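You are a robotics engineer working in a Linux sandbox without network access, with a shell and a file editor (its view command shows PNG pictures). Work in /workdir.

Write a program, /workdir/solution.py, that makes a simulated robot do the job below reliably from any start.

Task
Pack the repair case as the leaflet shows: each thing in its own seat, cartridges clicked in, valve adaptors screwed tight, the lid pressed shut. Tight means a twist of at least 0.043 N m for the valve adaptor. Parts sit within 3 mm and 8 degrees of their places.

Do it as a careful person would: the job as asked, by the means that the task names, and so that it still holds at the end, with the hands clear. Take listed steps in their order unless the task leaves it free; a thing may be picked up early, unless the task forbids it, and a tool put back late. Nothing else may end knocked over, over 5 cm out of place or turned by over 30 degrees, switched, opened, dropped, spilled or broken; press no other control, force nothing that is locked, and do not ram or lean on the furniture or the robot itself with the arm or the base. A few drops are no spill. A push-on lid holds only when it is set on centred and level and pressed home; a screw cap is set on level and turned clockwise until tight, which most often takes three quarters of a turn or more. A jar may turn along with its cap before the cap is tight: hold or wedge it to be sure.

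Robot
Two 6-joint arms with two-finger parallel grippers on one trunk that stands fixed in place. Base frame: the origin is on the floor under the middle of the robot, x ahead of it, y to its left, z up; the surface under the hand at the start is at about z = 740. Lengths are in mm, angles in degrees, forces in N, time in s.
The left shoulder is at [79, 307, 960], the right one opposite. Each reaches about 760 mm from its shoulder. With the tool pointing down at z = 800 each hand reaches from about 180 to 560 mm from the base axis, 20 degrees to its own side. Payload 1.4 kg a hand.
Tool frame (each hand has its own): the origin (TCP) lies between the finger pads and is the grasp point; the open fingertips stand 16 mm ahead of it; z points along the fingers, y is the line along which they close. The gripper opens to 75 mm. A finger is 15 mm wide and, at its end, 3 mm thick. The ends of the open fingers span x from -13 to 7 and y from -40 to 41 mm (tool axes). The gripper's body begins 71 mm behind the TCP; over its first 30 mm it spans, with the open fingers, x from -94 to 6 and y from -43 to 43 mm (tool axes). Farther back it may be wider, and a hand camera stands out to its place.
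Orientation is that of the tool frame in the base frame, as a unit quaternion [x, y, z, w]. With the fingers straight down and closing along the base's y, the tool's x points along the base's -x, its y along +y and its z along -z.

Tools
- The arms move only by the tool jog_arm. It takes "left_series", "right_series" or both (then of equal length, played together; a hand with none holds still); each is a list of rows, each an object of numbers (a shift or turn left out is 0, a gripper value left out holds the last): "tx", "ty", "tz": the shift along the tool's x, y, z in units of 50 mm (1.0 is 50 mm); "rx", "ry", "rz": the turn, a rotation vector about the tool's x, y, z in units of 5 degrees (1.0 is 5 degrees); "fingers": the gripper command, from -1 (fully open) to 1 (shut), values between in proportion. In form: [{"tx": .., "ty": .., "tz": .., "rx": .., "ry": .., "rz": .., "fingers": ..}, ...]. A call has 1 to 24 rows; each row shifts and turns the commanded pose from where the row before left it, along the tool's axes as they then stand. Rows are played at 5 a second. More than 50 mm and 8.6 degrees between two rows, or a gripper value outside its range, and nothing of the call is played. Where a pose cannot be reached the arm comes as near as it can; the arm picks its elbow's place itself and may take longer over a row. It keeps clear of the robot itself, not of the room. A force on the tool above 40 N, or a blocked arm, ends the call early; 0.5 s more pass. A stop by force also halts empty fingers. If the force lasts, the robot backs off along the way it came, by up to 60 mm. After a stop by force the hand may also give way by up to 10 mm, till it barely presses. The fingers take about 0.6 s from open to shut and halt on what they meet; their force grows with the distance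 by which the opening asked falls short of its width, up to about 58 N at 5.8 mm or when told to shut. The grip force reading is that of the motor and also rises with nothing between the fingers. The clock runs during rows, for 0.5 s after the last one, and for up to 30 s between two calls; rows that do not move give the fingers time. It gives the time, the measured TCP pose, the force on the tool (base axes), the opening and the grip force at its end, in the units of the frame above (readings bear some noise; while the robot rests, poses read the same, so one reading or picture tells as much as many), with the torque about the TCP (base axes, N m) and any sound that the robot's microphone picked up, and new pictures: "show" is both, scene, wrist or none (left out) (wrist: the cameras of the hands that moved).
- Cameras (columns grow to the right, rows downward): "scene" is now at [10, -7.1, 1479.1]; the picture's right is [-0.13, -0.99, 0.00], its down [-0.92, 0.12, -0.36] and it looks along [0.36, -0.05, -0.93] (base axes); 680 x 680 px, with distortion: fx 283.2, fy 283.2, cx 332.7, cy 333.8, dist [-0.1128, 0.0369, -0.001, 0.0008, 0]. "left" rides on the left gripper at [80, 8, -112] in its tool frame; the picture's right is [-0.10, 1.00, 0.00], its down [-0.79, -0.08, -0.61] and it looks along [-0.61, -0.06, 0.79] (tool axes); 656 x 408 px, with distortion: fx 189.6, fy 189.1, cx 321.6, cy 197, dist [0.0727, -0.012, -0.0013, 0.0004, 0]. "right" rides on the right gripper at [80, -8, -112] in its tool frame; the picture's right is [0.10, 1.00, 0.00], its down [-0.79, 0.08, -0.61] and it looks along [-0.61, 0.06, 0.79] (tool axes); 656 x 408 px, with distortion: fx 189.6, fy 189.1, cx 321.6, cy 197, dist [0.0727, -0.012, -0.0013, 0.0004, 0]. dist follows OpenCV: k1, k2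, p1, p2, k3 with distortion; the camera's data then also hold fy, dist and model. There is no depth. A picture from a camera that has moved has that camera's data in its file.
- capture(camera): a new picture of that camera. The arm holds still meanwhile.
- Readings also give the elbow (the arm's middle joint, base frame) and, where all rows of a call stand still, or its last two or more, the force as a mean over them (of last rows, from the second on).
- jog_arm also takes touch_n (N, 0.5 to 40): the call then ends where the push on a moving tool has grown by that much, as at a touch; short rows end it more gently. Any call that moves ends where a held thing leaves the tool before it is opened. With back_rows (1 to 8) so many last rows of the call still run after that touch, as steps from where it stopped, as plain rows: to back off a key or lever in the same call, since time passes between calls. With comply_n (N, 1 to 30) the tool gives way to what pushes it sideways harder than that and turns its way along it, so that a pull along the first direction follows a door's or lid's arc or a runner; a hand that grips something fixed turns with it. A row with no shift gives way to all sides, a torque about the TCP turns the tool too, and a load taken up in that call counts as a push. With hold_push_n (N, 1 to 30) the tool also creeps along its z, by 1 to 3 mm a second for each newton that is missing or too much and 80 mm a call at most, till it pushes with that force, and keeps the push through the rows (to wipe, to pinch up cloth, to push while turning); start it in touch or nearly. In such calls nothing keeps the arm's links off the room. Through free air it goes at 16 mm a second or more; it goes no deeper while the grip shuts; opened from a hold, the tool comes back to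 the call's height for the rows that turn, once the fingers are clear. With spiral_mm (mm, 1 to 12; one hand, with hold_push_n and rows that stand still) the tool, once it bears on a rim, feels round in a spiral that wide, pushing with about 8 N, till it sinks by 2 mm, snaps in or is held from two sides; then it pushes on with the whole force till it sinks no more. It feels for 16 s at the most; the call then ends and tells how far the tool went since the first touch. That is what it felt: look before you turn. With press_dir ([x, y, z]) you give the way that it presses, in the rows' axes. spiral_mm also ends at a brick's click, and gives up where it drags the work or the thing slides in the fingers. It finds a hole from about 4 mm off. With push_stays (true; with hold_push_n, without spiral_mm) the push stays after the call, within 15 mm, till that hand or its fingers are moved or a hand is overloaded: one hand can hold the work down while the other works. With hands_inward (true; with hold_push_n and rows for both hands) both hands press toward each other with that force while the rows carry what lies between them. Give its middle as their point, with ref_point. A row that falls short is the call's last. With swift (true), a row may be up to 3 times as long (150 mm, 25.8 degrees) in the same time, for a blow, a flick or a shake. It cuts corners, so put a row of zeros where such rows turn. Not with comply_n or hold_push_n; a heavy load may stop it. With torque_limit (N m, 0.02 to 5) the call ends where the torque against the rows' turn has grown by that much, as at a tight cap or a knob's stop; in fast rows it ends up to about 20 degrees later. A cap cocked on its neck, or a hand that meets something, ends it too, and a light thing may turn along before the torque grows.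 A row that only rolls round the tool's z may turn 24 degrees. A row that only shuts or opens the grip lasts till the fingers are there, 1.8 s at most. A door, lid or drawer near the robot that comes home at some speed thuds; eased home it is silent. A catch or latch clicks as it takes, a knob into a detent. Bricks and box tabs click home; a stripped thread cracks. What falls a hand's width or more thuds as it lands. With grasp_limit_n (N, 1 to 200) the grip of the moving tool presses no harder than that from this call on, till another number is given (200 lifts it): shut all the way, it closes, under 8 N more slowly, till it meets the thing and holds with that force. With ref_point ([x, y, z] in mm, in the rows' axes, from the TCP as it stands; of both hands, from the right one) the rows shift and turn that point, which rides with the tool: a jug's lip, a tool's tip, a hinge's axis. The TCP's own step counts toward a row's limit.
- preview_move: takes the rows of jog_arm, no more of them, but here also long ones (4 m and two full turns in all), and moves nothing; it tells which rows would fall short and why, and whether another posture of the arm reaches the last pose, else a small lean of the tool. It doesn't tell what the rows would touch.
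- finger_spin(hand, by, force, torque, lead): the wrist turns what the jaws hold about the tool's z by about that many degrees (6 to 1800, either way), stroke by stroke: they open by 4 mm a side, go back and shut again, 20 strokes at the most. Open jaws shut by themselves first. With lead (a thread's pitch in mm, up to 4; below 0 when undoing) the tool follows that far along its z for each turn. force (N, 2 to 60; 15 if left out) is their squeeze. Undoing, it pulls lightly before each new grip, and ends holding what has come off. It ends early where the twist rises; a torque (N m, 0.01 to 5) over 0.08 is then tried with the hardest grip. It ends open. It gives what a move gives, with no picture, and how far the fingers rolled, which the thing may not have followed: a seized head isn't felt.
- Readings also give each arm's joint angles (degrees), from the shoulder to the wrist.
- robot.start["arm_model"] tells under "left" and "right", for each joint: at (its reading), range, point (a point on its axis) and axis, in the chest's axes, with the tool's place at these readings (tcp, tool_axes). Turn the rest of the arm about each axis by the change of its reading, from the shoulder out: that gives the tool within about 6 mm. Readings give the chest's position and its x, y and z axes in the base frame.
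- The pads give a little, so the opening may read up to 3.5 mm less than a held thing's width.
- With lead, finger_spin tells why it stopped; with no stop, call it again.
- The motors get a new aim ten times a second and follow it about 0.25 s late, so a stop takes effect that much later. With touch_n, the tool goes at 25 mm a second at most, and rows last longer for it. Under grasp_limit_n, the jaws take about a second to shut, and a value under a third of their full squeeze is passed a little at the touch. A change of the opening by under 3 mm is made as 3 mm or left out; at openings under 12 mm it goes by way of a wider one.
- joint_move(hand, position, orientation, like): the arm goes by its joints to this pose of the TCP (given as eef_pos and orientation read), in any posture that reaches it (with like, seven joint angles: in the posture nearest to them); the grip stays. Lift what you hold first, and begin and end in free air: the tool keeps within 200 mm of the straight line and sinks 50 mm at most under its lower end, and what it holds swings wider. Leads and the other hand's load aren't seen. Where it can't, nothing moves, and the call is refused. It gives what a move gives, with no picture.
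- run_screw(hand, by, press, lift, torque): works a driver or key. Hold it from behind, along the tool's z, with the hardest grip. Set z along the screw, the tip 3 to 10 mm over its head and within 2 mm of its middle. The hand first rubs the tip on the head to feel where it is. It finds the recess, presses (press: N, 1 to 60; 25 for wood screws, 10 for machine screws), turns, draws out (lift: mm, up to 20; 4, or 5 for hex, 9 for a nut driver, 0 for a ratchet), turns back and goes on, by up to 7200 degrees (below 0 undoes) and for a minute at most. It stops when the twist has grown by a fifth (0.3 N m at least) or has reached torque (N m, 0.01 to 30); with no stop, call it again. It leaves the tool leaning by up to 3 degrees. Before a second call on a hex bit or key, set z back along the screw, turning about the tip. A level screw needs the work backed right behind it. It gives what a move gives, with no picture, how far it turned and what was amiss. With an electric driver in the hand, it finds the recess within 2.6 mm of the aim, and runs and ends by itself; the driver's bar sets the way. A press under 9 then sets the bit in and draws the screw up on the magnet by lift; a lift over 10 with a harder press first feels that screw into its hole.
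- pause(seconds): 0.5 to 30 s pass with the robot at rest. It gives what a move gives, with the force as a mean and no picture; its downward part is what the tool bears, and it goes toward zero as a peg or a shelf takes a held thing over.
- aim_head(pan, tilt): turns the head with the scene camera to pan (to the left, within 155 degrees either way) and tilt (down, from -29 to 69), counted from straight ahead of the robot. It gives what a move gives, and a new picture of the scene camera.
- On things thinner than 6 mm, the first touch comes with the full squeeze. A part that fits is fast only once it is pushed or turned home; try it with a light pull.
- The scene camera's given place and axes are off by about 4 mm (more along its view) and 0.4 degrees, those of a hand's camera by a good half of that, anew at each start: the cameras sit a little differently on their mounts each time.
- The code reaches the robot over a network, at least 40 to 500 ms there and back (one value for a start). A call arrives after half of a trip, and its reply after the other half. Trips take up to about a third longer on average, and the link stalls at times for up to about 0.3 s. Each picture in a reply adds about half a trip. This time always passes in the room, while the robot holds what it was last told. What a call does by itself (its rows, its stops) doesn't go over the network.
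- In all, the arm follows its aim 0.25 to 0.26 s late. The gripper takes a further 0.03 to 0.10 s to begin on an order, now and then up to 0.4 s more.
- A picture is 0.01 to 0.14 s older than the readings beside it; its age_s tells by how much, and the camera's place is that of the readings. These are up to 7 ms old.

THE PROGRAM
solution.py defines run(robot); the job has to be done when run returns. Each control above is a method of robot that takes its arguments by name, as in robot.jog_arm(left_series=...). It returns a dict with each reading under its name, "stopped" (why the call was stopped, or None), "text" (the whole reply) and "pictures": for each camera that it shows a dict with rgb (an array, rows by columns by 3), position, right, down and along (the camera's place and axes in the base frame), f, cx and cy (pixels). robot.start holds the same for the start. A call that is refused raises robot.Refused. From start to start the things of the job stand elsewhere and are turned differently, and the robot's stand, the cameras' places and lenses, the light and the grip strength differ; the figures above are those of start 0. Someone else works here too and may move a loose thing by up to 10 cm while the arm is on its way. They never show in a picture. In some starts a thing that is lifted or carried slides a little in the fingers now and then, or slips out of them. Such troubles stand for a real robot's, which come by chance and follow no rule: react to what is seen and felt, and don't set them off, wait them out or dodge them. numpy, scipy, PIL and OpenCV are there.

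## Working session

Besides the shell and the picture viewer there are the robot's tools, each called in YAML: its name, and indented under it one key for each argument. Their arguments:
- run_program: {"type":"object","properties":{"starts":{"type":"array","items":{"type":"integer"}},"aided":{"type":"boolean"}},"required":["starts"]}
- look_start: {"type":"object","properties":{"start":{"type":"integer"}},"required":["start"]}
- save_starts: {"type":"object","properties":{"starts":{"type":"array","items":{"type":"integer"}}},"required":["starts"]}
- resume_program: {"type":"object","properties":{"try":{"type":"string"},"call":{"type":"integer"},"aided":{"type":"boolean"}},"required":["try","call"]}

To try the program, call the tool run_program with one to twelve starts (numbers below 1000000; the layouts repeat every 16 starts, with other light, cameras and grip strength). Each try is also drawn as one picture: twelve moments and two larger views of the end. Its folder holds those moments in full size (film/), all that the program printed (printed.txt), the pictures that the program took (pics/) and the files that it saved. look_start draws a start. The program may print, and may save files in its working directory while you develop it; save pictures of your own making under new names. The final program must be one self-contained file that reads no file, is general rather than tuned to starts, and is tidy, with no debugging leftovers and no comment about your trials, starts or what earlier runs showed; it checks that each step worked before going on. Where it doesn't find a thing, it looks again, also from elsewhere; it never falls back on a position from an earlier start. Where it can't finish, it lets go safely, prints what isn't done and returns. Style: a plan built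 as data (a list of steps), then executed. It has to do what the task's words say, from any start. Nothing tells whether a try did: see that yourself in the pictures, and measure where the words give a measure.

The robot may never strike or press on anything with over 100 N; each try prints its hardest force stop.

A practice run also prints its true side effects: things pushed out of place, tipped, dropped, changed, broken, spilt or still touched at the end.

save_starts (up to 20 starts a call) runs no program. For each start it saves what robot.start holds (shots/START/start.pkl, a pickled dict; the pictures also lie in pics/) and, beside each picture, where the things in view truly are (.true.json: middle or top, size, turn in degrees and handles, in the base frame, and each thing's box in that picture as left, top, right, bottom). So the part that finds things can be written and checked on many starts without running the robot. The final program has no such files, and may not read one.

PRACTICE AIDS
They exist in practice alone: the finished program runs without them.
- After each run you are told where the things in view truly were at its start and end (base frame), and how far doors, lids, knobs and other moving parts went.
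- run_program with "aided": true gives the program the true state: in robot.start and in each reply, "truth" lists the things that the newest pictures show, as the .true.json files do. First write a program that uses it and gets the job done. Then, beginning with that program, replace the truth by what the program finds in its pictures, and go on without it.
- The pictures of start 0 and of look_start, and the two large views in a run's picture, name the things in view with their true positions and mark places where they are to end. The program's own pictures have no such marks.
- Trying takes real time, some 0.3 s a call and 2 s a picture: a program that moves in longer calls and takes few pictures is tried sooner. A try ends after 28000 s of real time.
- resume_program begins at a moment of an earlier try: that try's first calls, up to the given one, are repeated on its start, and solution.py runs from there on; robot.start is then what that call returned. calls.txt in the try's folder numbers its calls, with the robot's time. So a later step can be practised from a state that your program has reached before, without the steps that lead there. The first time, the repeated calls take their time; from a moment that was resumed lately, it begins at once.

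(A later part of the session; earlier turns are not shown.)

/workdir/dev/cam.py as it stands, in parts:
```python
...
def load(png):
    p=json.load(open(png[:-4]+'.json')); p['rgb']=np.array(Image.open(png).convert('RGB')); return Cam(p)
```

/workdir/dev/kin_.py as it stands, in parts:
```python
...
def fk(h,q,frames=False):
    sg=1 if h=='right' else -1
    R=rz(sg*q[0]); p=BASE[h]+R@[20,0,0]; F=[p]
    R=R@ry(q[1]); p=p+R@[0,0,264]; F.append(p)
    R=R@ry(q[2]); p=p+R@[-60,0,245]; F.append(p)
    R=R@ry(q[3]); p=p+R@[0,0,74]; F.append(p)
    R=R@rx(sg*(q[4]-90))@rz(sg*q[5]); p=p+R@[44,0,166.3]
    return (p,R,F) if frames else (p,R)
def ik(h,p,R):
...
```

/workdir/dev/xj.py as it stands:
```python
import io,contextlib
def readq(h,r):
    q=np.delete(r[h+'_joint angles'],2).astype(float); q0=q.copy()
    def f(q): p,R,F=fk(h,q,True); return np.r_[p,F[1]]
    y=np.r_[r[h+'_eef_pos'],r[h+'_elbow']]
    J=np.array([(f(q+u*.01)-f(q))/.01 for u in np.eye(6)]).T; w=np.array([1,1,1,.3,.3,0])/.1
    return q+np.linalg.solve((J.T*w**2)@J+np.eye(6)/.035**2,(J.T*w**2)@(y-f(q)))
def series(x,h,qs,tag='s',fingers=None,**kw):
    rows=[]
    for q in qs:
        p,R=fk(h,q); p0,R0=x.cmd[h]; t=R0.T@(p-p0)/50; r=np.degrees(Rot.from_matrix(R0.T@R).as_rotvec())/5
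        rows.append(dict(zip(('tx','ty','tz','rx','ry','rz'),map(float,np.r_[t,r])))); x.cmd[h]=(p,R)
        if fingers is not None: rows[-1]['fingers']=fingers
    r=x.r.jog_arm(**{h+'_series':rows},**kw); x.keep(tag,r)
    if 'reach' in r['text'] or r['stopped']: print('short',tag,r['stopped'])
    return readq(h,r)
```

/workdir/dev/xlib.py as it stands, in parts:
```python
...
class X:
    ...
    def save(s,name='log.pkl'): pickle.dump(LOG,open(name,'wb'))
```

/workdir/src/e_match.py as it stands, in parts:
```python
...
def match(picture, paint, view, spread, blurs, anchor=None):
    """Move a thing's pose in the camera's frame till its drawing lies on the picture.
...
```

```bash
cd /workdir; cat dev/env.py dev/casefit.py dev/armfit3.py; cat dev/geo.json; cat truths.txt | head -60
```

```text
import glob,pickle,sys,os
from PIL import Image
def load_src(*names):
    g={}
    import types
    m=types.ModuleType('sol'); sys.modules['sol']=m
    for f in sorted(glob.glob('/workdir/src/*.py')):
        if names and os.path.basename(f)[0] not in names: continue
        exec(compile(open(f).read(),f,'exec'),m.__dict__)
    return {k:v for k,v in m.__dict__.items() if not k.startswith('__')}
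def montage(ims,cols,path,scale=1):
    import numpy as np
    ims=[Image.fromarray(np.clip(i,0,255).astype('uint8')) for i in ims]
    if scale!=1: ims=[i.resize((int(i.width*scale),int(i.height*scale)),Image.BICUBIC) for i in ims]
    w=max(i.width for i in ims); h=max(i.height for i in ims)
    M=Image.new('RGB',(w*cols,h*((len(ims)+cols-1)//cols)))
    for k,i in enumerate(ims): M.paste(i,((k%cols)*w,(k//cols)*h))
    M.save(path)
from env import *
globals().update(load_src('a','b','d','e'))
G0=dict(floor=4.,wall=13.5,wt=2.5,
 lx=-77.,ly0=60.5,ly1=29.5,ly2=-1.5,lhx=53.5,lhy=9.5,lt=2.5,lz=8.5,
 cx0=24.,cx1=60.,cy0=59.,cy1=20.,cw=3.5,ci=11.5,ct=3.,cz=22.,cb=6.,
 hx=-106.5,hy=-51.,hr=11.,hz=15.,tx=-52.,ty=-51.,tr=20.5,tt=2.5,tz=8.5,kx=-2.,ky=-54.,kr=4.,kz=15.,
 px0=36.,px1=62.5,py=-50.,phx=7.,phy=22.5,pt=2.2,pz=8.5,
 ix=93.,iy=-21.,ir=10.,iz=11.,gx=94.,gy=-59.5,gr=11.5,gz=11.,mx=123.,my=-62.,mr=7.,mz=16.,rt=2.5,
 ex=117.,ey0=63.,ey1=36.,er=7.,ez=14.,sx=119.5,sy0=7.,sy1=-23.,sR=6.,sb=7.,sr=3.,sz=17.,
 ao1=.5,ao2=.5,as1=1.5,as2=5.,dark=35.)
GREY=(150,150,150)
def build(g):
    g=type('G',(),g); f=g.floor
    def ring(x,y,r,z,t): return tube(r,r+t,(f,z),GREY).moved(shift(x,y))
    ms=[fence(144-g.wt,87-g.wt,g.wt,(0,g.wall),GREY)]
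    ms+=[fence(g.lhx,g.lhy,g.lt,(f,g.lz),GREY).moved(shift(g.lx,y)) for y in(g.ly0,g.ly1,g.ly2)]
    ms+=[fence(g.phx,g.phy,g.pt,(f,g.pz),GREY).moved(shift(x,g.py)) for x in(g.px0,g.px1)]
    B=(g.dark,)*3
    for x in(g.cx0,g.cx1):
        for y in(g.cy0,g.cy1):
            ms+=[m.moved(shift(x,y)) for m in(box((-g.cw,g.cw),(-g.ci,g.ci),(f,g.cb),B),box((-g.cw,g.cw),(g.ci,g.ci+g.ct),(f,g.cz),B),box((-g.cw,g.cw),(-g.ci-g.ct,-g.ci),(f,g.cz),B))]
    ms+=[ring(g.hx,g.hy,0,g.hz,g.hr),ring(g.tx,g.ty,g.tr,g.tz,g.tt),ring(g.kx,g.ky,0,g.kz,g.kr),ring(g.ix,g.iy,g.ir,g.iz,g.rt),ring(g.gx,g.gy,g.gr,g.gz,g.rt),ring(g.mx,g.my,g.mr,g.mz,g.rt)]
    ms+=[ring(g.ex,y,g.er,g.ez,g.rt) for y in(g.ey0,g.ey1)]
    for y in(g.sy0,g.sy1): ms+=[ring(g.sx,y,0,g.sb,g.sR),tube(0,g.sr,(g.sb,g.sz),(190,190,190)).moved(shift(g.sx,y))]
    m=joined(ms)
    # drop undersides and wall parts below floor
    keep=(m.normals[:,2]>-.5)
    m=Mesh(m.quads[keep],m.normals[keep],m.colours[keep])
    inner=(np.abs(m.quads[:,:,0]).max(1)<144-g.wt+.01)&(np.abs(m.quads[:,:,1]).max(1)<87-g.wt+.01)
    m.quads[inner,:,2]=np.maximum(m.quads[inner,:,2],f)
    k=4; H=np.zeros((200*k,320*k),'f4')
    tops=np.flatnonzero(m.normals[:,2]>.5)
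    for i in tops[np.argsort(m.quads[tops,0,2])]:
        cv2.fillConvexPoly(H,np.rint((m.quads[i,:,:2]+[160,100])*k*16).astype('i4'),float(m.quads[i,0,2]-f),cv2.LINE_8,4)
    H=cv2.resize(H,None,fx=.5,fy=.5,interpolation=cv2.INTER_AREA)
    ao=np.exp(-g.ao1*cv2.GaussianBlur(np.minimum(H,4)/4,(0,0),g.as1*2)-g.ao2*cv2.GaussianBlur(np.minimum(H,12)/12,(0,0),g.as2*2))
    return m,ao,f
RAYS={}
def painter(g):
    m,ao,f=build(g)
    def paint(P,view,margin):
        d=draw(P,m.moved(view),view[:3,2],margin=margin)
        if d is None: return None
        key=P.matrix.tobytes()
        if key not in RAYS: RAYS[key]=P.rays(np.mgrid[:P.height,:P.width][::-1].transpose(1,2,0)).reshape(P.height,P.width,3).astype('f4')
        C=inverse(view); r=RAYS[key][d.window]@C[:3,:3].T.astype('f4')
        t=(f-C[2,3])/np.minimum(r[...,2],-1e-3); xy=(C[:2,3]+r[...,:2]*t[...,None]).astype('f4')
        inside=(np.abs(xy[...,0])<143.5)&(np.abs(xy[...,1])<86.5)
        tex=cv2.remap(ao,((xy+[160,100])*2-.25).astype('f4'),None,cv2.INTER_LINEAR,borderMode=cv2.BORDER_REPLICATE)
        back=np.where(inside[...,None],tex[...,None]*np.float32(GREY),np.float32([62,100,98]))
        d.colour=(d.colour+(1-d.cover[...,None])*back).astype('f4')
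        real=P.rgb[d.window]; ok=inside&~P.hidden[d.window]
        if ok.sum()>10: d.colour*=np.median(real[ok]/d.colour[ok],0)
        d.depth=np.where((d.depth==0)&inside,t,d.depth).astype('f4'); d.cover=np.maximum(d.cover,inside).astype('f4')
        return d
    return paint
def views(run='005_start7'):
    L=pickle.load(open(f'../runs/{run}/log.pkl','rb')); out=[]
    for t,r,c in L:
        if t=='view':
            h=list(r['pictures'])[0]; out.append((h,Picture(r['pictures'][h]),r))
    for h in('left','right'):
        S=np.array([p.rgb.max(2) for a,p,_ in out if a==h]); M=(np.percentile(S,85,axis=0)<85).astype('u1'); M[:160]=0
        M=cv2.dilate(M,np.ones((7,7),'u1'))
        poly=np.array([[175,262],[480,262],[480,330],[420,408],[230,408],[175,300]]); cv2.fillPoly(M,[poly],1)
        for a,p,_ in out:
            if a==h: p.hidden=M>0
    return out
if __name__=='__main__':
    import time
    V=views(); paint=painter(G0); CASE=shift(326,82,740)@turn_z(-88); res=[]; ims=[]
    for i,(h,P,r) in enumerate(V):
        t=time.time(); v0=inverse(P.given)@CASE
        v=slide(P,paint,v0,3,25)
        m=match(P,paint,v,[30,30,30,8,8,8],(4,2.5,1.5,1,.8))
        print(i,h[0],round(m.score,2),m.count,to_six(inverse(P.given)@CASE@inverse(m.view)).round(1),round(time.time()-t,1),end=' | ' if i%2==0 else '\n'); res.append(m)
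        if i in(8,40):
            d=paint(P,m.view,10); s=P.rgb.copy(); s[d.window]=d.colour; s[P.hidden]=0; ims+=[P.rgb[:260],s[:260]]
    pickle.dump([(m.view,m.score) for m in res],open('fit0.pkl','wb')); montage(ims,2,'../v/a.png',1.5)
from armfit import *
np.set_printoptions(precision=2,suppress=True,linewidth=190)
D=pickle.load(open('fit2.pkl','rb')); L=pickle.load(open('../runs/005_start7/log.pkl','rb'))
seq=[(t,r,c) for t,r,c in L]; vi=[i for i,(t,r,c) in enumerate(seq) if t=='view']
def links(h,q):
    sg=1 if h=='right' else -1
    T=shift(*kin.BASE[h])@turn_z(sg*q[0]); F=[T]
    T=T@shift(20)@turn_y(q[1]); F.append(T)
    T=T@shift(0,0,264)@turn_y(q[2]); F.append(T)
    T=T@shift(-60,0,245)@turn_y(q[3]); F.append(T)
    T=T@shift(0,0,74)@turn_x(sg*(q[4]-90)); F.append(T)
    T=T@turn_z(sg*q[5]); F.append(T)
    return F,T@shift(44,0,166.3)
def data(h):
    S=[]
    for (a,v,s,I,gv,r),i in zip(D,vi):
        if a!=h: continue
        q=joints(h,r); qp=joints(h,seq[i-1][1]); p0=FK(h,qp); p1=FK(h,q)
        b=between(p0,p1,.93); qb=kin.ik(h,b[:3,3],b[:3,:3]); dr=np.sign(q-qb) if qb is not None else 0*q
        S.append(dict(q=q,gv=gv,v=v,I=I,dr=dr,tq=torques(h,q),r=r))
    M=[inverse(FK(h,s['q']))@s['gv'] for s in S]; M=M[0]@from_six(np.mean([to_six(inverse(M[0])@m) for m in M],0))
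    return S,M
def fit(h,terms,show=False):
    S,M=data(h)
    sizes=dict(off=6,mount=6,case=3,tq=6,sgn=6,dr=6,lin=6,sin=6,cos=6,geo=36,base=6,sin2=6,cos2=6)
    sd=dict(off=[3]*6,mount=[3]*3+[.4]*3,case=[.4,.4,.3],tq=[.5]*3+[2]*3,sgn=[1]*6,dr=[1]*6,lin=[2]*6,sin=[2]*6,cos=[2]*6,sin2=[1]*6,cos2=[1]*6,geo=[1,1,1,.4,.4,.4]*6,base=[4,4,4,1,1,1])
    def res(x,raw=False):
        P={k:np.zeros(n) for k,n in sizes.items()}; i=0
        for k in terms: P[k]=x[i:i+sizes[k]]; i+=sizes[k]
        C=shift(*P['case'][:2])@CASE@turn_z(P['case'][2]); out=[]; sg=1 if h=='right' else -1
        G=[from_six(g) for g in P['geo'].reshape(6,6)] if 'geo' in terms else [np.eye(4)]*6
        for s in S:
            q=s['q']; a=np.radians(q)
            q=q+P['off']+P['tq']*s['tq']+P['sgn']*np.tanh(s['tq']/.05)+P['dr']*s['dr']+P['lin']*a+P['sin']*np.sin(a)+P['cos']*np.cos(a)+P['sin2']*np.sin(2*a)+P['cos2']*np.cos(2*a)
            T=shift(*kin.BASE[h])@from_six(P['base'])@G[0]@turn_z(sg*q[0])@shift(20)@G[1]@turn_y(q[1])@shift(0,0,264)@G[2]@turn_y(q[2])@shift(-60,0,245)@G[3]@turn_y(q[3])@shift(0,0,74)@G[4]@turn_x(sg*(q[4]-90))@G[5]@turn_z(sg*q[5])@shift(44,0,166.3)
            cam=T@M@from_six(P['mount']); true=C@inverse(s['v']); e=true@inverse(cam); tcp=T[:3,3]
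            out.append(np.r_[carry(e,tcp)-tcp,to_six(e)[3:]])
        out=np.array(out)
        if raw: return out,P
        return np.r_[(out/[.5,.5,.5,.15,.15,.15]).ravel(),x/np.concatenate([sd[k] for k in terms])]
    s=least_squares(res,np.zeros(sum(sizes[k] for k in terms)),loss='soft_l1',max_nfev=12)
    o,P=res(s.x,True); print(h,'+'.join(terms[3:]),'rms',o.std(0))
    if show:
        for k in terms: print('   ',k,P[k])
    return o
if __name__=='__main__':
  B=['off','mount','case']
  for h in('right','left'):
    for T in([],['tq'],['tq','sgn'],['tq','dr'],['tq','sin','cos'],['tq','base'],['tq','geo']): fit(h,B+T)
{"floor": 4.48851505814317, "wall": 12.842491706767245, "wt": 2.7827760170893026, "lx": -75.93513442119273, "ly0": 60.040194716558254, "ly1": 29.09978057231558, "ly2": -1.8540446030089779, "lhx": 52.69307730979848, "lhy": 8.687139855349708, "lt": 2.5591854481066973, "lz": 8.623606810531067, "cx0": 24.1736007639295, "cx1": 60.12652689304327, "cy0": 57.283493574244126, "cy1": 19.165362726516904, "cw": 3.571356330539063, "ci": 12.145288284873313, "ct": 1.8854099976108034, "cz": 20.08714924850263, "cb": 6.086886222545094, "hx": -107.78966535134637, "hy": -50.810324305270655, "hr": 10.908696148652961, "hz": 14.10723344032263, "tx": -51.85691842336865, "ty": -50.891825402976394, "tr": 19.580368054456788, "tt": 2.64016850482604, "tz": 8.976108475193689, "kx": -1.8356882200100266, "ky": -53.794428946902244, "kr": 3.712165590897464, "kz": 18.2761936367973, "px0": 36.08387465922983, "px1": 62.01699924402781, "py": -49.92447181847411, "phx": 6.255086777121397, "phy": 21.845693714020044, "pt": 2.5306403317552757, "pz": 9.012282994934642, "ix": 91.93585018784947, "iy": -20.906064136947794, "ir": 9.67051585503268, "iz": 11.576271455127678, "gx": 92.96160555261991,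 "gy": -59.86956223156861, "gr": 10.602976672457201, "gz": 11.518767619948575, "mx": 123.86849384820312, "my": -61.93413246446785, "mr": 6.7383537145589605, "mz": 13.487745533537476, "rt": 2.614243727806787, "ex": 117.80457933071628, "ey0": 63.91839693630419, "ey1": 36.97466699234237, "er": 6.741973524480443, "ez": 13.485624459629586, "sx": 120.58563649976841, "sy0": 7.704844153409344, "sy1": -22.86438414620534, "sR": 5.482412998401923, "sb": 7.006903794050779, "sr": 2.3382276788285936, "sz": 15.997557832724604, "ao1": 0.22441716775228615, "ao2": 0.3962073134100528, "as1": 2.984882887326563, "as2": 4.353778087638536, "dark": 90.63961859724287}start 0
    brake pad [354.0, 31.0, 747.0] [11.0, 42.0, 15.0] 178.0 0 [740.0, 755.0] {}
    brake pad [421.0, 160.0, 747.0] [11.0, 42.0, 15.0] -96.0 0 [740.0, 755.0] {}
    gas cartridge [371.0, -470.0, 751.0] [88.0, 22.0, 22.0] 134.0 0 [740.0, 762.0] {}
    gas cartridge [411.0, -623.0, 751.0] [88.0, 22.0, 22.0] -11.0 0 [740.0, 762.0] {}
    glue pot [307.0, -202.0, 755.0] [20.0, 20.0, 31.0] -69.0 0 [740.0, 771.0] {}
    inflator head [311.0, -53.0, 755.0] [21.0, 21.0, 30.0] 30.0 0 [740.0, 770.0] {}
    lamp cell [301.0, -1.0, 755.0] [12.0, 12.0, 30.0] -160.0 0 [740.0, 770.0] {}
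    lamp cell [610.0, -92.0, 755.0] [12.0, 12.0, 30.0] -157.0 0 [740.0, 770.0] {}
    marking chalk [517.0, 265.0, 755.0] [12.0, 12.0, 30.0] -29.0 0 [740.0, 770.0] {}
    patch tin [436.0, 14.0, 749.0] [39.0, 39.0, 17.0] -72.0 0 [740.0, 757.0] {}
    repair case [453.0, -204.0, 751.0] [288.0, 174.0, 22.0] -90.0 0 [740.0, 762.0] {}
    rim tape [595.0, 21.0, 748.0] [42.0, 42.0, 16.0] -33.0 0 [740.0, 756.0] {}
    round spoke key [589.0, 93.0, 746.0] [30.0, 30.0, 12.0] 84.0 0 [740.0, 752.0] {}
    tyre lever [338.0, 217.0, 746.0] [104.0, 16.0, 13.0] 47.0 0 [740.0, 753.0] {}
    tyre lever [526.0, 114.0, 746.0] [104.0, 16.0, 13.0] 87.0 0 [740.0, 753.0] {}
    tyre lever [638.0, 188.0, 746.0] [104.0, 16.0, 13.0] -160.0 0 [740.0, 753.0] {}
start 1
    brake pad [451.0, 57.0, 747.0] [11.0, 42.0, 15.0] -163.0 0 [740.0, 755.0] {}
    brake pad [663.0, -40.0, 747.0] [11.0, 42.0, 15.0] -83.0 0 [740.0, 755.0] {}
    gas cartridge [375.0, -574.0, 751.0] [88.0, 22.0, 22.0] 145.0 0 [740.0, 762.0] {}
    gas cartridge [391.0, -406.0, 751.0] [88.0, 22.0, 22.0] -74.0 0 [740.0, 762.0] {}
    glue pot [320.0, 168.0, 755.0] [20.0, 20.0, 31.0] 129.0 0 [740.0, 771.0] {}
    inflator head [349.0, -108.0, 755.0] [21.0, 21.0, 30.0] -49.0 0 [740.0, 770.0] {}
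    lamp cell [388.0, 79.0, 755.0] [12.0, 12.0, 30.0] -69.0 0 [740.0, 770.0] {}
    lamp cell [568.0, 195.0, 755.0] [12.0, 12.0, 30.0] 170.0 0 [740.0, 770.0] {}
    marking chalk [323.0, 342.0, 755.0] [12.0, 12.0, 30.0] -164.0 0 [740.0, 770.0] {}
    patch tin [375.0, 245.0, 749.0] [39.0, 39.0, 17.0] 156.0 0 [740.0, 757.0] {}
    repair case [485.0, -157.0, 751.0] [288.0, 174.0, 22.0] 97.0 0 [740.0, 762.0] {}
    rim tape [391.0, 139.0, 748.0] [42.0, 42.0, 16.0] 40.0 0 [740.0, 756.0] {}
    round spoke key [684.0, 113.0, 746.0] [30.0, 30.0, 12.0] 84.0 0 [740.0, 752.0] {}
    tyre lever [448.0, 282.0, 746.0] [104.0, 16.0, 13.0] -87.0 0 [740.0, 753.0] {}
    tyre lever [516.0, 113.0, 746.0] [104.0, 16.0, 13.0] 6.0 0 [740.0, 753.0] {}
    tyre lever [776.0, 146.0, 746.0] [104.0, 16.0, 13.0] 39.0 0 [740.0, 753.0] {}
start 2
    brake pad [368.0, 254.0, 747.0] [11.0, 42.0, 15.0] 7.0 0 [740.0, 755.0] {}
    brake pad [372.0, 344.0, 747.0] [11.0, 42.0, 15.0] 89.0 0 [740.0, 755.0] {}
    gas cartridge [397.0, -380.0, 751.0] [88.0, 22.0, 22.0] 32.0 0 [740.0, 762.0] {}
    gas cartridge [635.0, -174.0, 751.0] [88.0, 22.0, 22.0] -32.0 0 [740.0, 762.0] {}
    glue pot [709.0, 264.0, 755.0] [20.0, 20.0, 31.0] -32.0 0 [740.0, 771.0] {}
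    inflator head [542.0, 109.0, 755.0] [21.0, 21.0, 30.0] -119.0 0 [740.0, 770.0] {}
    lamp cell [432.0, 389.0, 755.0] [12.0, 12.0, 30.0] -122.0 0 [740.0, 770.0] {}
    marking chalk [321.0, 250.0, 755.0] [12.0, 12.0, 30.0] -70.0 0 [740.0, 770.0] {}
    patch tin [527.0, 216.0, 749.0] [39.0, 39.0, 17.0] 26.0 0 [740.0, 757.0] {}
    repair case [435.0, -79.0, 751.0] [288.0, 174.0, 22.0] -85.0 0 [740.0, 762.0] {}
    rim tape [453.0, 158.0, 748.0] [42.0, 42.0, 16.0] 125.0 0 [740.0, 756.0] {}
    round spoke key [595.0, 395.0, 746.0] [30.0, 30.0, 12.0] -148.0 0 [740.0, 752.0] {}
    tyre lever [437.0, 450.0, 746.0] [104.0, 16.0, 13.0] -23.0 0 [740.0, 753.0] {}
    tyre lever [617.0, 122.0, 746.0] [104.0, 16.0, 13.0] -41.0 0 [740.0, 753.0] {}
    tyre lever [784.0, 196.0, 746.0] [104.0, 16.0, 13.0] -132.0 0 [740.0, 753.0] {}
    valve adaptor [385.0, -305.0, 747.0] [15.0, 15.0, 20.0] -136.0 90 [740.0, 755.0] {}
start 3
    brake pad [243.0, 65.0, 747.0] [11.0, 42.0, 15.0] 120.0 0 [740.0, 755.0] {}
    brake pad [418.0, 284.0, 747.0] [11.0, 42.0, 15.0] 162.0 0 [740.0, 755.0] {}
    gas cartridge [240.0, -44.0, 751.0] [88.0, 22.0, 22.0] 96.0 0 [740.0, 762.0] {}
    gas cartridge [297.0, -250.0, 751.0] [88.0, 22.0, 22.0] -6.0 0 [740.0, 762.0] {}
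    glue pot [369.0, 277.0, 755.0] [20.0, 20.0, 31.0] 38.0 0 [740.0, 771.0] {}
    inflator head [509.0, 183.0, 755.0] [21.0, 21.0, 30.0] -95.0 0 [740.0, 770.0] {}
    lamp cell [261.0, 291.0, 755.0] [12.0, 12.0, 30.0] -142.0 0 [740.0, 770.0] {}
    lamp cell [443.0, 203.0, 755.0] [12.0, 12.0, 30.0] -159.0 0 [740.0, 770.0] {}
```

```bash
cd /workdir; cat > dev/an6.py <<'EOF'
import pickle,numpy as np
np.set_printoptions(precision=2,suppress=True,linewidth=170)
out=pickle.load(open('runs/008_start10/out.pkl','rb'))
import matplotlib; matplotlib.use('Agg'); import matplotlib.pyplot as plt
tags=[]
for o in out:
    if o[0] not in tags: tags.append(o[0])
fig,ax=plt.subplots(len(tags),6,figsize=(20,2.3*len(tags)))
for i,t in enumerate(tags):
    q=np.array([o[1] for o in out if o[0]==t]); a=np.array([o[2] for o in out if o[0]==t]); q1=np.array([o[3] for o in out if o[0]==t])
    for j in range(6):
        if t.startswith('dith'): ax[i,j].plot(a[:,j]-q[:,j],q1[:,j]-a[:,j],'.')
        else: ax[i,j].plot(np.abs(a[:,j]),(q1-q)[:,j]*np.sign(a[:,j]),'.')
        ax[i,j].set_title(f'{t} j{j+1}',fontsize=8); ax[i,j].grid()
    if t.startswith('dith'): print(t,'mean',(q1-a).mean(0),'sd',(q1-a).std(0))
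plt.tight_layout(); plt.savefig('v/an6.png',dpi=80)
EOF
python3 dev/an6.py
```

```text
Traceback (most recent call last):
  File "/workdir/dev/an6.py", line 4, in <module>
    import matplotlib; matplotlib.use('Agg'); import matplotlib.pyplot as plt
    ^^^^^^^^^^^^^^^^^
ModuleNotFoundError: No module named 'matplotlib'
```

```bash
cd /workdir; cat > dev/plot.py <<'EOF'
import numpy as np, cv2
COL=[(200,60,0),(0,0,220),(0,150,0),(150,0,150),(0,140,200),(90,90,90)]
def panel(series,title='',w=260,h=170,line=False,eq=False):
    im=np.full((h,w,3),255,'u1')
    X=np.concatenate([np.ravel(s[0]) for s in series]); Y=np.concatenate([np.ravel(s[1]) for s in series])
    x0,x1,y0,y1=X.min(),X.max(),Y.min(),Y.max()
    if x1-x0<1e-9: x1+=1
    if y1-y0<1e-9: y1+=1
    fx=lambda x:(38+(x-x0)/(x1-x0)*(w-46)).astype(int); fy=lambda y:(h-16-(y-y0)/(y1-y0)*(h-32)).astype(int)
    def ticks(a,b):
        s=10**np.floor(np.log10((b-a)/2.5)); s*= 5 if (b-a)/s>14 else 2 if (b-a)/s>6 else 1
        return np.arange(np.ceil(a/s)*s,b+1e-9,s)
    for t in ticks(x0,x1): u=int(fx(np.array(t))); cv2.line(im,(u,14),(u,h-14),(225,)*3); cv2.putText(im,f'{round(t,3):g}',(u-8,h-3),0,.33,(0,0,0))
    for t in ticks(y0,y1): v=int(fy(np.array(t))); cv2.line(im,(36,v),(w,v),(225,)*3); cv2.putText(im,f'{round(t,3):g}',(1,v+3),0,.33,(0,0,0))
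    for k,(x,y) in enumerate(series):
        P=np.stack([fx(np.ravel(x)*1.),fy(np.ravel(y)*1.)],1)
        if line: cv2.polylines(im,[P.astype('i4')],False,COL[k%6],1,cv2.LINE_AA)
        for p in P: cv2.circle(im,tuple(map(int,p)),2 if not line else 1,COL[k%6],-1)
    cv2.putText(im,title,(40,10),0,.38,(0,0,0)); return im
def grid(ims,cols,path):
    while len(ims)%cols: ims=ims+[np.full_like(ims[0],255)]
    cv2.imwrite(path,np.vstack([np.hstack(ims[i:i+cols]) for i in range(0,len(ims),cols)]))
EOF
cat > dev/an6.py <<'EOF'
import pickle,numpy as np
from plot import *
np.set_printoptions(precision=2,suppress=True,linewidth=170)
out=pickle.load(open('../runs/008_start10/out.pkl','rb'))
tags=[]
for o in out:
    if o[0] not in tags: tags.append(o[0])
ims=[]
for i,t in enumerate(tags):
    q=np.array([o[1] for o in out if o[0]==t]); a=np.array([o[2] for o in out if o[0]==t]); q1=np.array([o[3] for o in out if o[0]==t])
    for j in range(6):
        if t.startswith('dith'): ims.append(panel([(a[:,j]-q[:,j],q1[:,j]-a[:,j])],f'{t} j{j+1}',h=140))
        else: ims.append(panel([(np.abs(a[:,j]),(q1-q)[:,j]*np.sign(a[:,j]))],f'{t} j{j+1}',h=140))
    if t.startswith('dith'): print(t,'mean',(q1-a).mean(0),'sd',(q1-a).std(0))
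grid(ims,6,'../v/an6.png')
EOF
cd dev; python3 an6.py
```

```text
dith1_20 mean [0.21 0.51 0.13 0.08 0.15 0.21] sd [0.11 0.17 0.18 0.16 0.11 0.11]
dith2_11 mean [ 0.25  0.3   0.18  0.04 -0.04  0.24] sd [0.06 0.17 0.34 0.2  0.05 0.08]
dith1_10 mean [0.21 0.65 0.07 0.   0.11 0.32] sd [0.11 0.21 0.25 0.13 0.1  0.11]
```

View /workdir/v/an6.png

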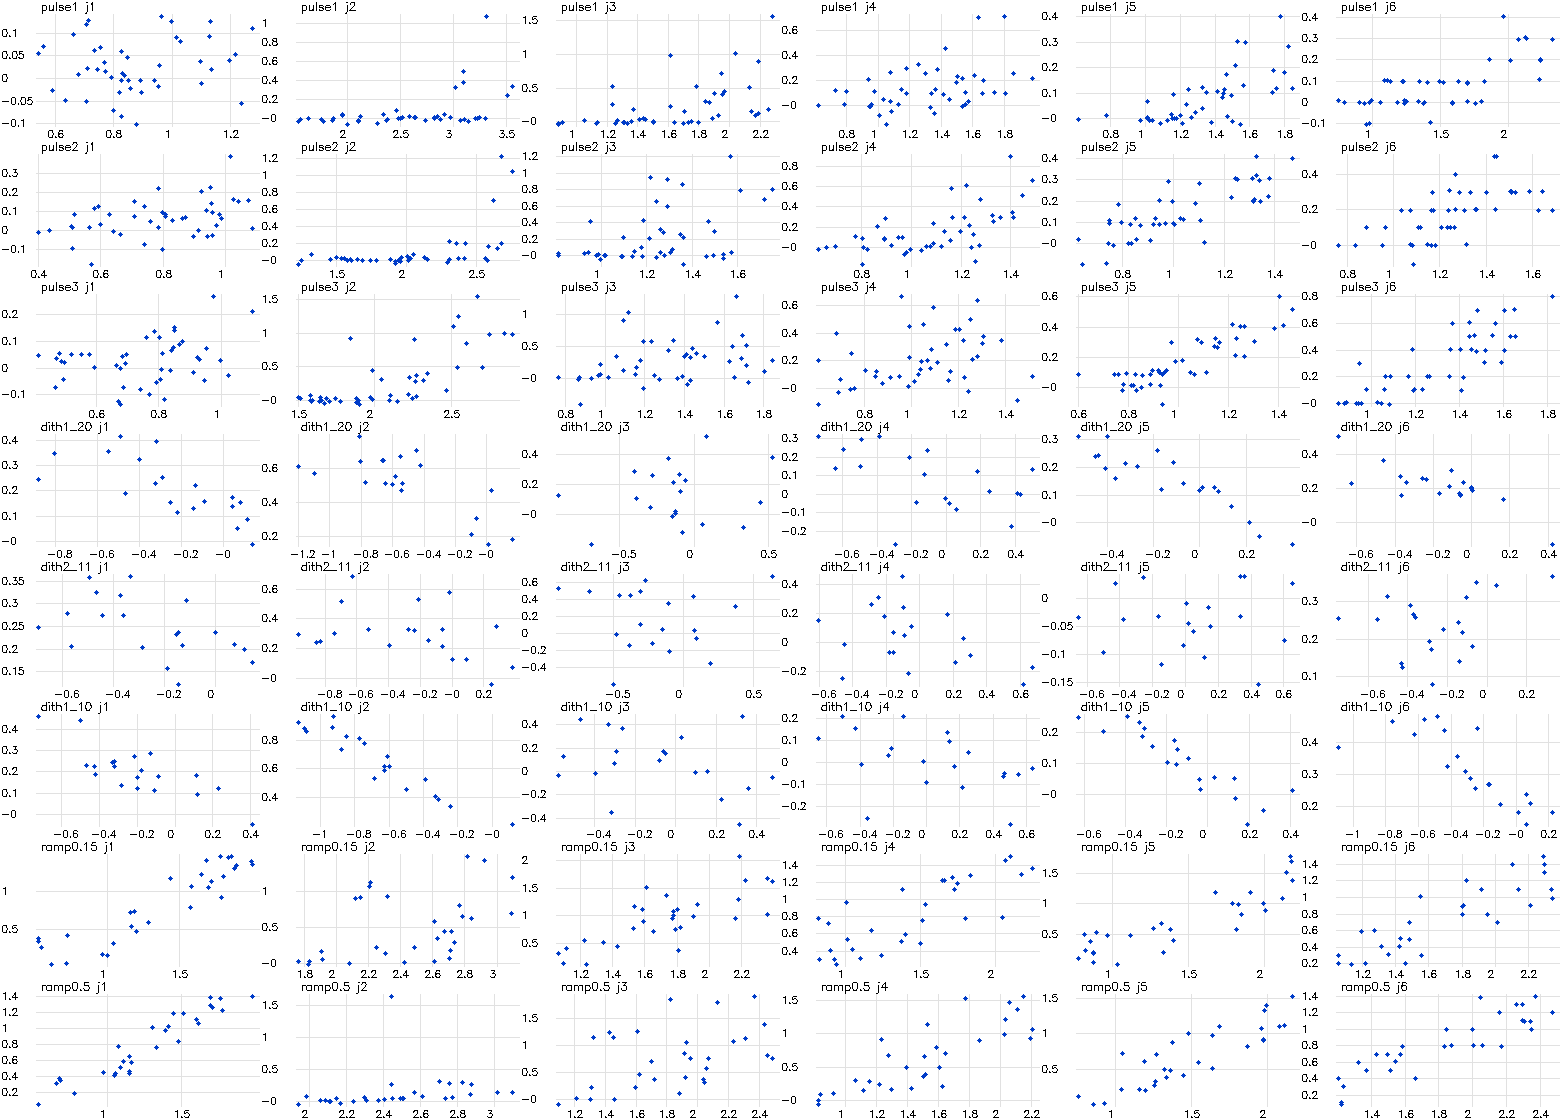

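```bash
cd /workdir/dev; cat > an7.py <<'EOF'
import pickle,numpy as np
from kin_ import *
from scipy.spatial.transform import Rotation as Rot
from plot import *
exec(open('xj.py').read())
np.set_printoptions(precision=2,suppress=True,linewidth=170)
def jac(h,q):
    p,R=fk(h,q); J=[]
    for u in np.eye(6):
        p1,R1=fk(h,q+u*.01); J.append(np.r_[(p1-p)/1000,Rot.from_matrix(R1@R.T).as_rotvec()]/np.radians(.01))
    return np.array(J).T
ims=[]
for run,h in(('008_start10','right'),('005_start7','right'),('005_start7','left')):
    L=pickle.load(open(f'../runs/{run}/log.pkl','rb')); E=[];T=[]
    for t,r,c in L[3:]:
        if h+'_moment' not in r: continue
        q=readq(h,r); qc=ik(h,*c[h])
        if qc is None or np.abs(qc-q).max()>6: continue
        E.append(qc-q); T.append(jac(h,q).T@np.r_[r[h+'_ft_force'],r[h+'_moment']])
    E=np.array(E);T=np.array(T)
    print(run,h,len(E),[np.round(np.polyfit(np.radians(E[:,j]),T[:,j],1),2) for j in range(6)])
    ims+=[panel([(E[:,j],T[:,j])],f'j{j+1}') for j in range(6)]
grid(ims,6,'../v/a.png')
print(L[5][1]['text']); print(L[5][1].keys())
EOF
python3 an7.py
```

```text
008_start10 right 256 [array([-31.9 ,  -0.03]), array([1.28, 0.01]), array([-94.37,  -0.19]), array([16.66, -0.36]), array([-5.38, -0.01]), array([-5.19,  0.01])]
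005_start7 right 49 [array([-57.95,   0.1 ]), array([28.6 ,  0.23]), array([-81.96,  -0.43]), array([50.74, -0.91]), array([-5.81, -0.02]), array([-7.09, -0.02])]
005_start7 left 76 [array([-26.25,   0.01]), array([23.78,  0.4 ]), array([-118.16,    0.22]), array([27.58,  0.06]), array([-3.06,  0.01]), array([-3.98,  0.01])]
time_s: 15.3
left_eef_pos: [148.1, 520.4, 993.6]
left_orientation: [-0.415, 0.91, -0.002, -0.012]
left_ft_force: [-0.1, -0.8, -3.1]
left_mean force: [-0.39, -0.84, -3.2]
left_moment: [0.08, 0.01, -0.06]
left_width: 75.1
left_grip_force: 0.1
left_joint angles: [-64.9, 2.7, 0.0, 99.0, 79.5, 90.7, -15.7]
left_elbow: [74.1, 329.0, 1224.1]
right_eef_pos: [351.2, 30.7, 805.5]
right_orientation: [-0.006, 0.964, -0.099, 0.246]
right_ft_force: [3.8, 9.6, -2.2]
right_mean force: [4.31, 9.15, -2.2]
right_moment: [0.07, 0.13, -0.06]
right_width: 75.1
right_grip_force: 0.0
right_joint angles: [55.5, 44.2, 0.0, 84.6, 43.5, 120.0, 52.8]
right_elbow: [174.9, -132.0, 1149.1]
right joints allow a turn about the tool's z of: [60.0, -180.0]
chest position: [-0.1, 0.0, 959.9]
chest axes: [[1.0, 0.0, 0.0], [0.0, 1.0, 0.0], [0.0, 0.0, 1.0]]
head pan, tilt: [-0.2, 68.8]
dict_keys(['stopped', 'text', 'time_s', 'left_eef_pos', 'left_orientation', 'left_ft_force', 'left_mean force', 'left_moment', 'left_width', 'left_grip_force', 'left_joint angles', 'left_elbow', 'right_eef_pos', 'right_orientation', 'right_ft_force', 'right_mean force', 'right_moment', 'right_width', 'right_grip_force', 'right_joint angles', 'right_elbow', "right joints allow a turn about the tool's z of", 'chest position', 'chest axes', 'head pan, tilt', 'truth', 'pictures'])
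```

View /workdir/v/a.png

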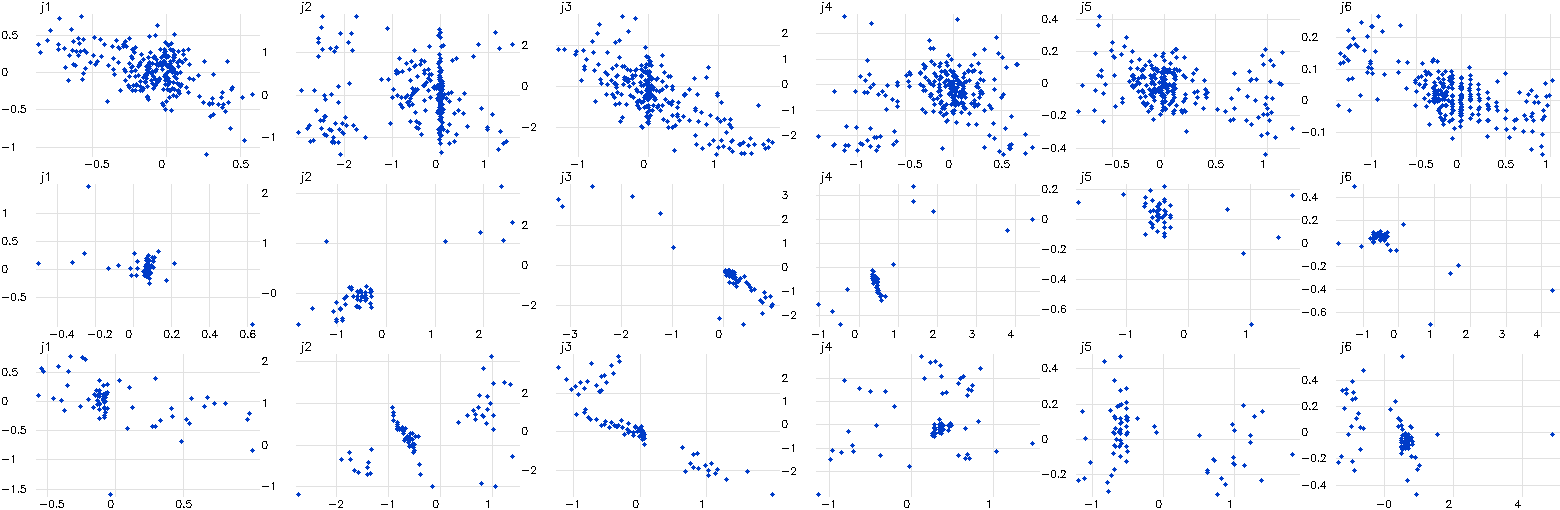

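```bash
cd /workdir/dev; cat > an7b.py <<'EOF'
exec(open('an7.py').read().split('ims=[]')[0])
h='right'
L=pickle.load(open(f'../runs/008_start10/log.pkl','rb')); E=[];W=[];Q=[]
for t,r,c in L[3:]:
    q=readq(h,r); qc=ik(h,*c[h]); E.append(qc-q); Q.append(q); W.append(np.r_[r[h+'_ft_force'],r[h+'_moment']])
E=np.array(E);W=np.array(W); q=np.mean(Q,0); J=jac(h,q); print(q)
A=np.c_[np.radians(E),np.ones(len(E))]; B,*_=np.linalg.lstsq(A,W,rcond=None)
print('dW/de (rows joints)\n',B); print('res',(W-A@B).std(0))
print('J^T B\n',J.T@B[:6].T)
print('Jinv^T\n',np.linalg.inv(J))
print('pinv Jv\n',np.linalg.pinv(J[:3]))
EOF
python3 an7b.py
```

```text
[31.51 45.65 76.75 58.8  90.01 10.99]
dW/de (rows joints)
 [[ 81.79 -39.22  10.12  -0.29   0.31  -0.43]
 [-96.8  -55.46  73.     0.02   0.56  -0.19]
 [191.09 115.78  68.55   0.26  -0.56  -0.39]
 [ 78.39  50.97 -15.56   2.62  -4.06  -0.32]
 [  7.8    9.91  -0.92   4.34   3.07   0.09]
 [ 12.1    1.72  -3.78   0.19   0.3    4.69]
 [  0.25   0.15   0.01  -0.     0.     0.  ]]
res [2.15 1.39 0.55 0.03 0.03 0.03]
J^T B
 [[-31.28   2.08  -2.73  -0.11   1.74   2.66]
 [-10.1  -12.14 -56.9  -11.59  -0.9    0.07]
 [-17.27  22.22 -85.19 -31.77  -3.26  -2.71]
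 [-10.88  30.67 -50.79 -27.95  -2.53  -2.71]
 [ 12.65  -1.45  -0.36  -0.42  -6.03   0.62]
 [ -2.45  -0.63   2.2    1.21   0.09  -4.81]]
Jinv^T
 [[-1.17  1.91 -0.   -0.32 -0.19  0.1 ]
 [ 3.43  2.11 -1.36 -0.53  0.88  0.03]
 [-6.15 -3.77 -1.75  0.87 -1.39 -0.06]
 [ 2.71  1.66  3.11 -0.86  1.36  0.03]
 [ 0.02 -0.04 -0.   -0.85 -0.52  0.02]
 [-1.17  1.91 -0.   -0.33 -0.2  -0.9 ]]
pinv Jv
 [[-1.11  1.8  -0.01]
 [ 0.5   0.34 -2.41]
 [-1.48 -0.94 -0.08]
 [-1.83 -1.17  1.46]
 [ 0.47 -0.74 -0.04]
 [-0.06  0.24 -0.04]]
```

```bash
cd /workdir/dev; cat > lay.py <<'EOF'
import re,numpy as np,cv2
def layouts():
    out={}
    for l in open('/workdir/truths.txt'):
        if l.startswith('start'): cur=out.setdefault(int(l.split()[1]),[]); continue
        m=re.match(r'\s*(.*?) (\[.*?\]) (\[.*?\]) (\S+) (\S+)',l); cur.append((m[1],eval(m[2]),eval(m[3]),float(m[4]),m[5]))
    return out
if __name__=='__main__':
    ims=[]; k=.27
    def px(x,y): return (int((750-y)*k),int((900-x)*k))
    for s,T in layouts().items():
        im=np.full((int(850*k),int(1500*k),3),255,'u1')
        for y in(300,-300):
            for r,c in((500,(0,200,0)),(617,(0,160,255))): cv2.circle(im,px(60,y),int(r*k),c,1)
        cv2.line(im,px(150,430),px(150,-430),(0,0,0),2)
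        for n,p,sz,yaw,tilt in T:
            c,sn=np.cos(np.radians(yaw)),np.sin(np.radians(yaw))
            P=np.array([px(p[0]+c*a*sz[0]/2-sn*b*sz[1]/2,p[1]+sn*a*sz[0]/2+c*b*sz[1]/2) for a,b in((1,1),(1,-1),(-1,-1),(-1,1))])
            col=(0,0,255) if 'adaptor' in n else (255,0,0) if 'lid' in n else (0,120,0) if 'cartr' in n else (60,60,60)
            if max(sz)>200: cv2.polylines(im,[P],True,col,1); cv2.line(im,px(*p[:2]),px(p[0]+c*100,p[1]+sn*100),col,1)
            else: cv2.fillPoly(im,[P],col)
        cv2.putText(im,str(s),(3,14),0,.5,(0,0,0)); cv2.rectangle(im,(0,0),im.shape[1::-1],(0,0,0)); ims.append(im)
    cv2.imwrite('../v/lay.png',np.vstack([np.hstack(ims[i:i+4]) for i in range(0,16,4)]))
    import pickle
    from PIL import Image
    M=Image.new('RGB',(4*450,4*300))
    for s in range(16):
        r=pickle.load(open(f'../shots/{s}/start.pkl','rb')); M.paste(Image.fromarray(r['pictures']['scene']['rgb'][60:460,40:640]).resize((450,300),Image.LANCZOS),(s%4*450,s//4*300))
    M.save('../v/lay2.png')
EOF
python3 lay.py
```

```text
(no output)
```

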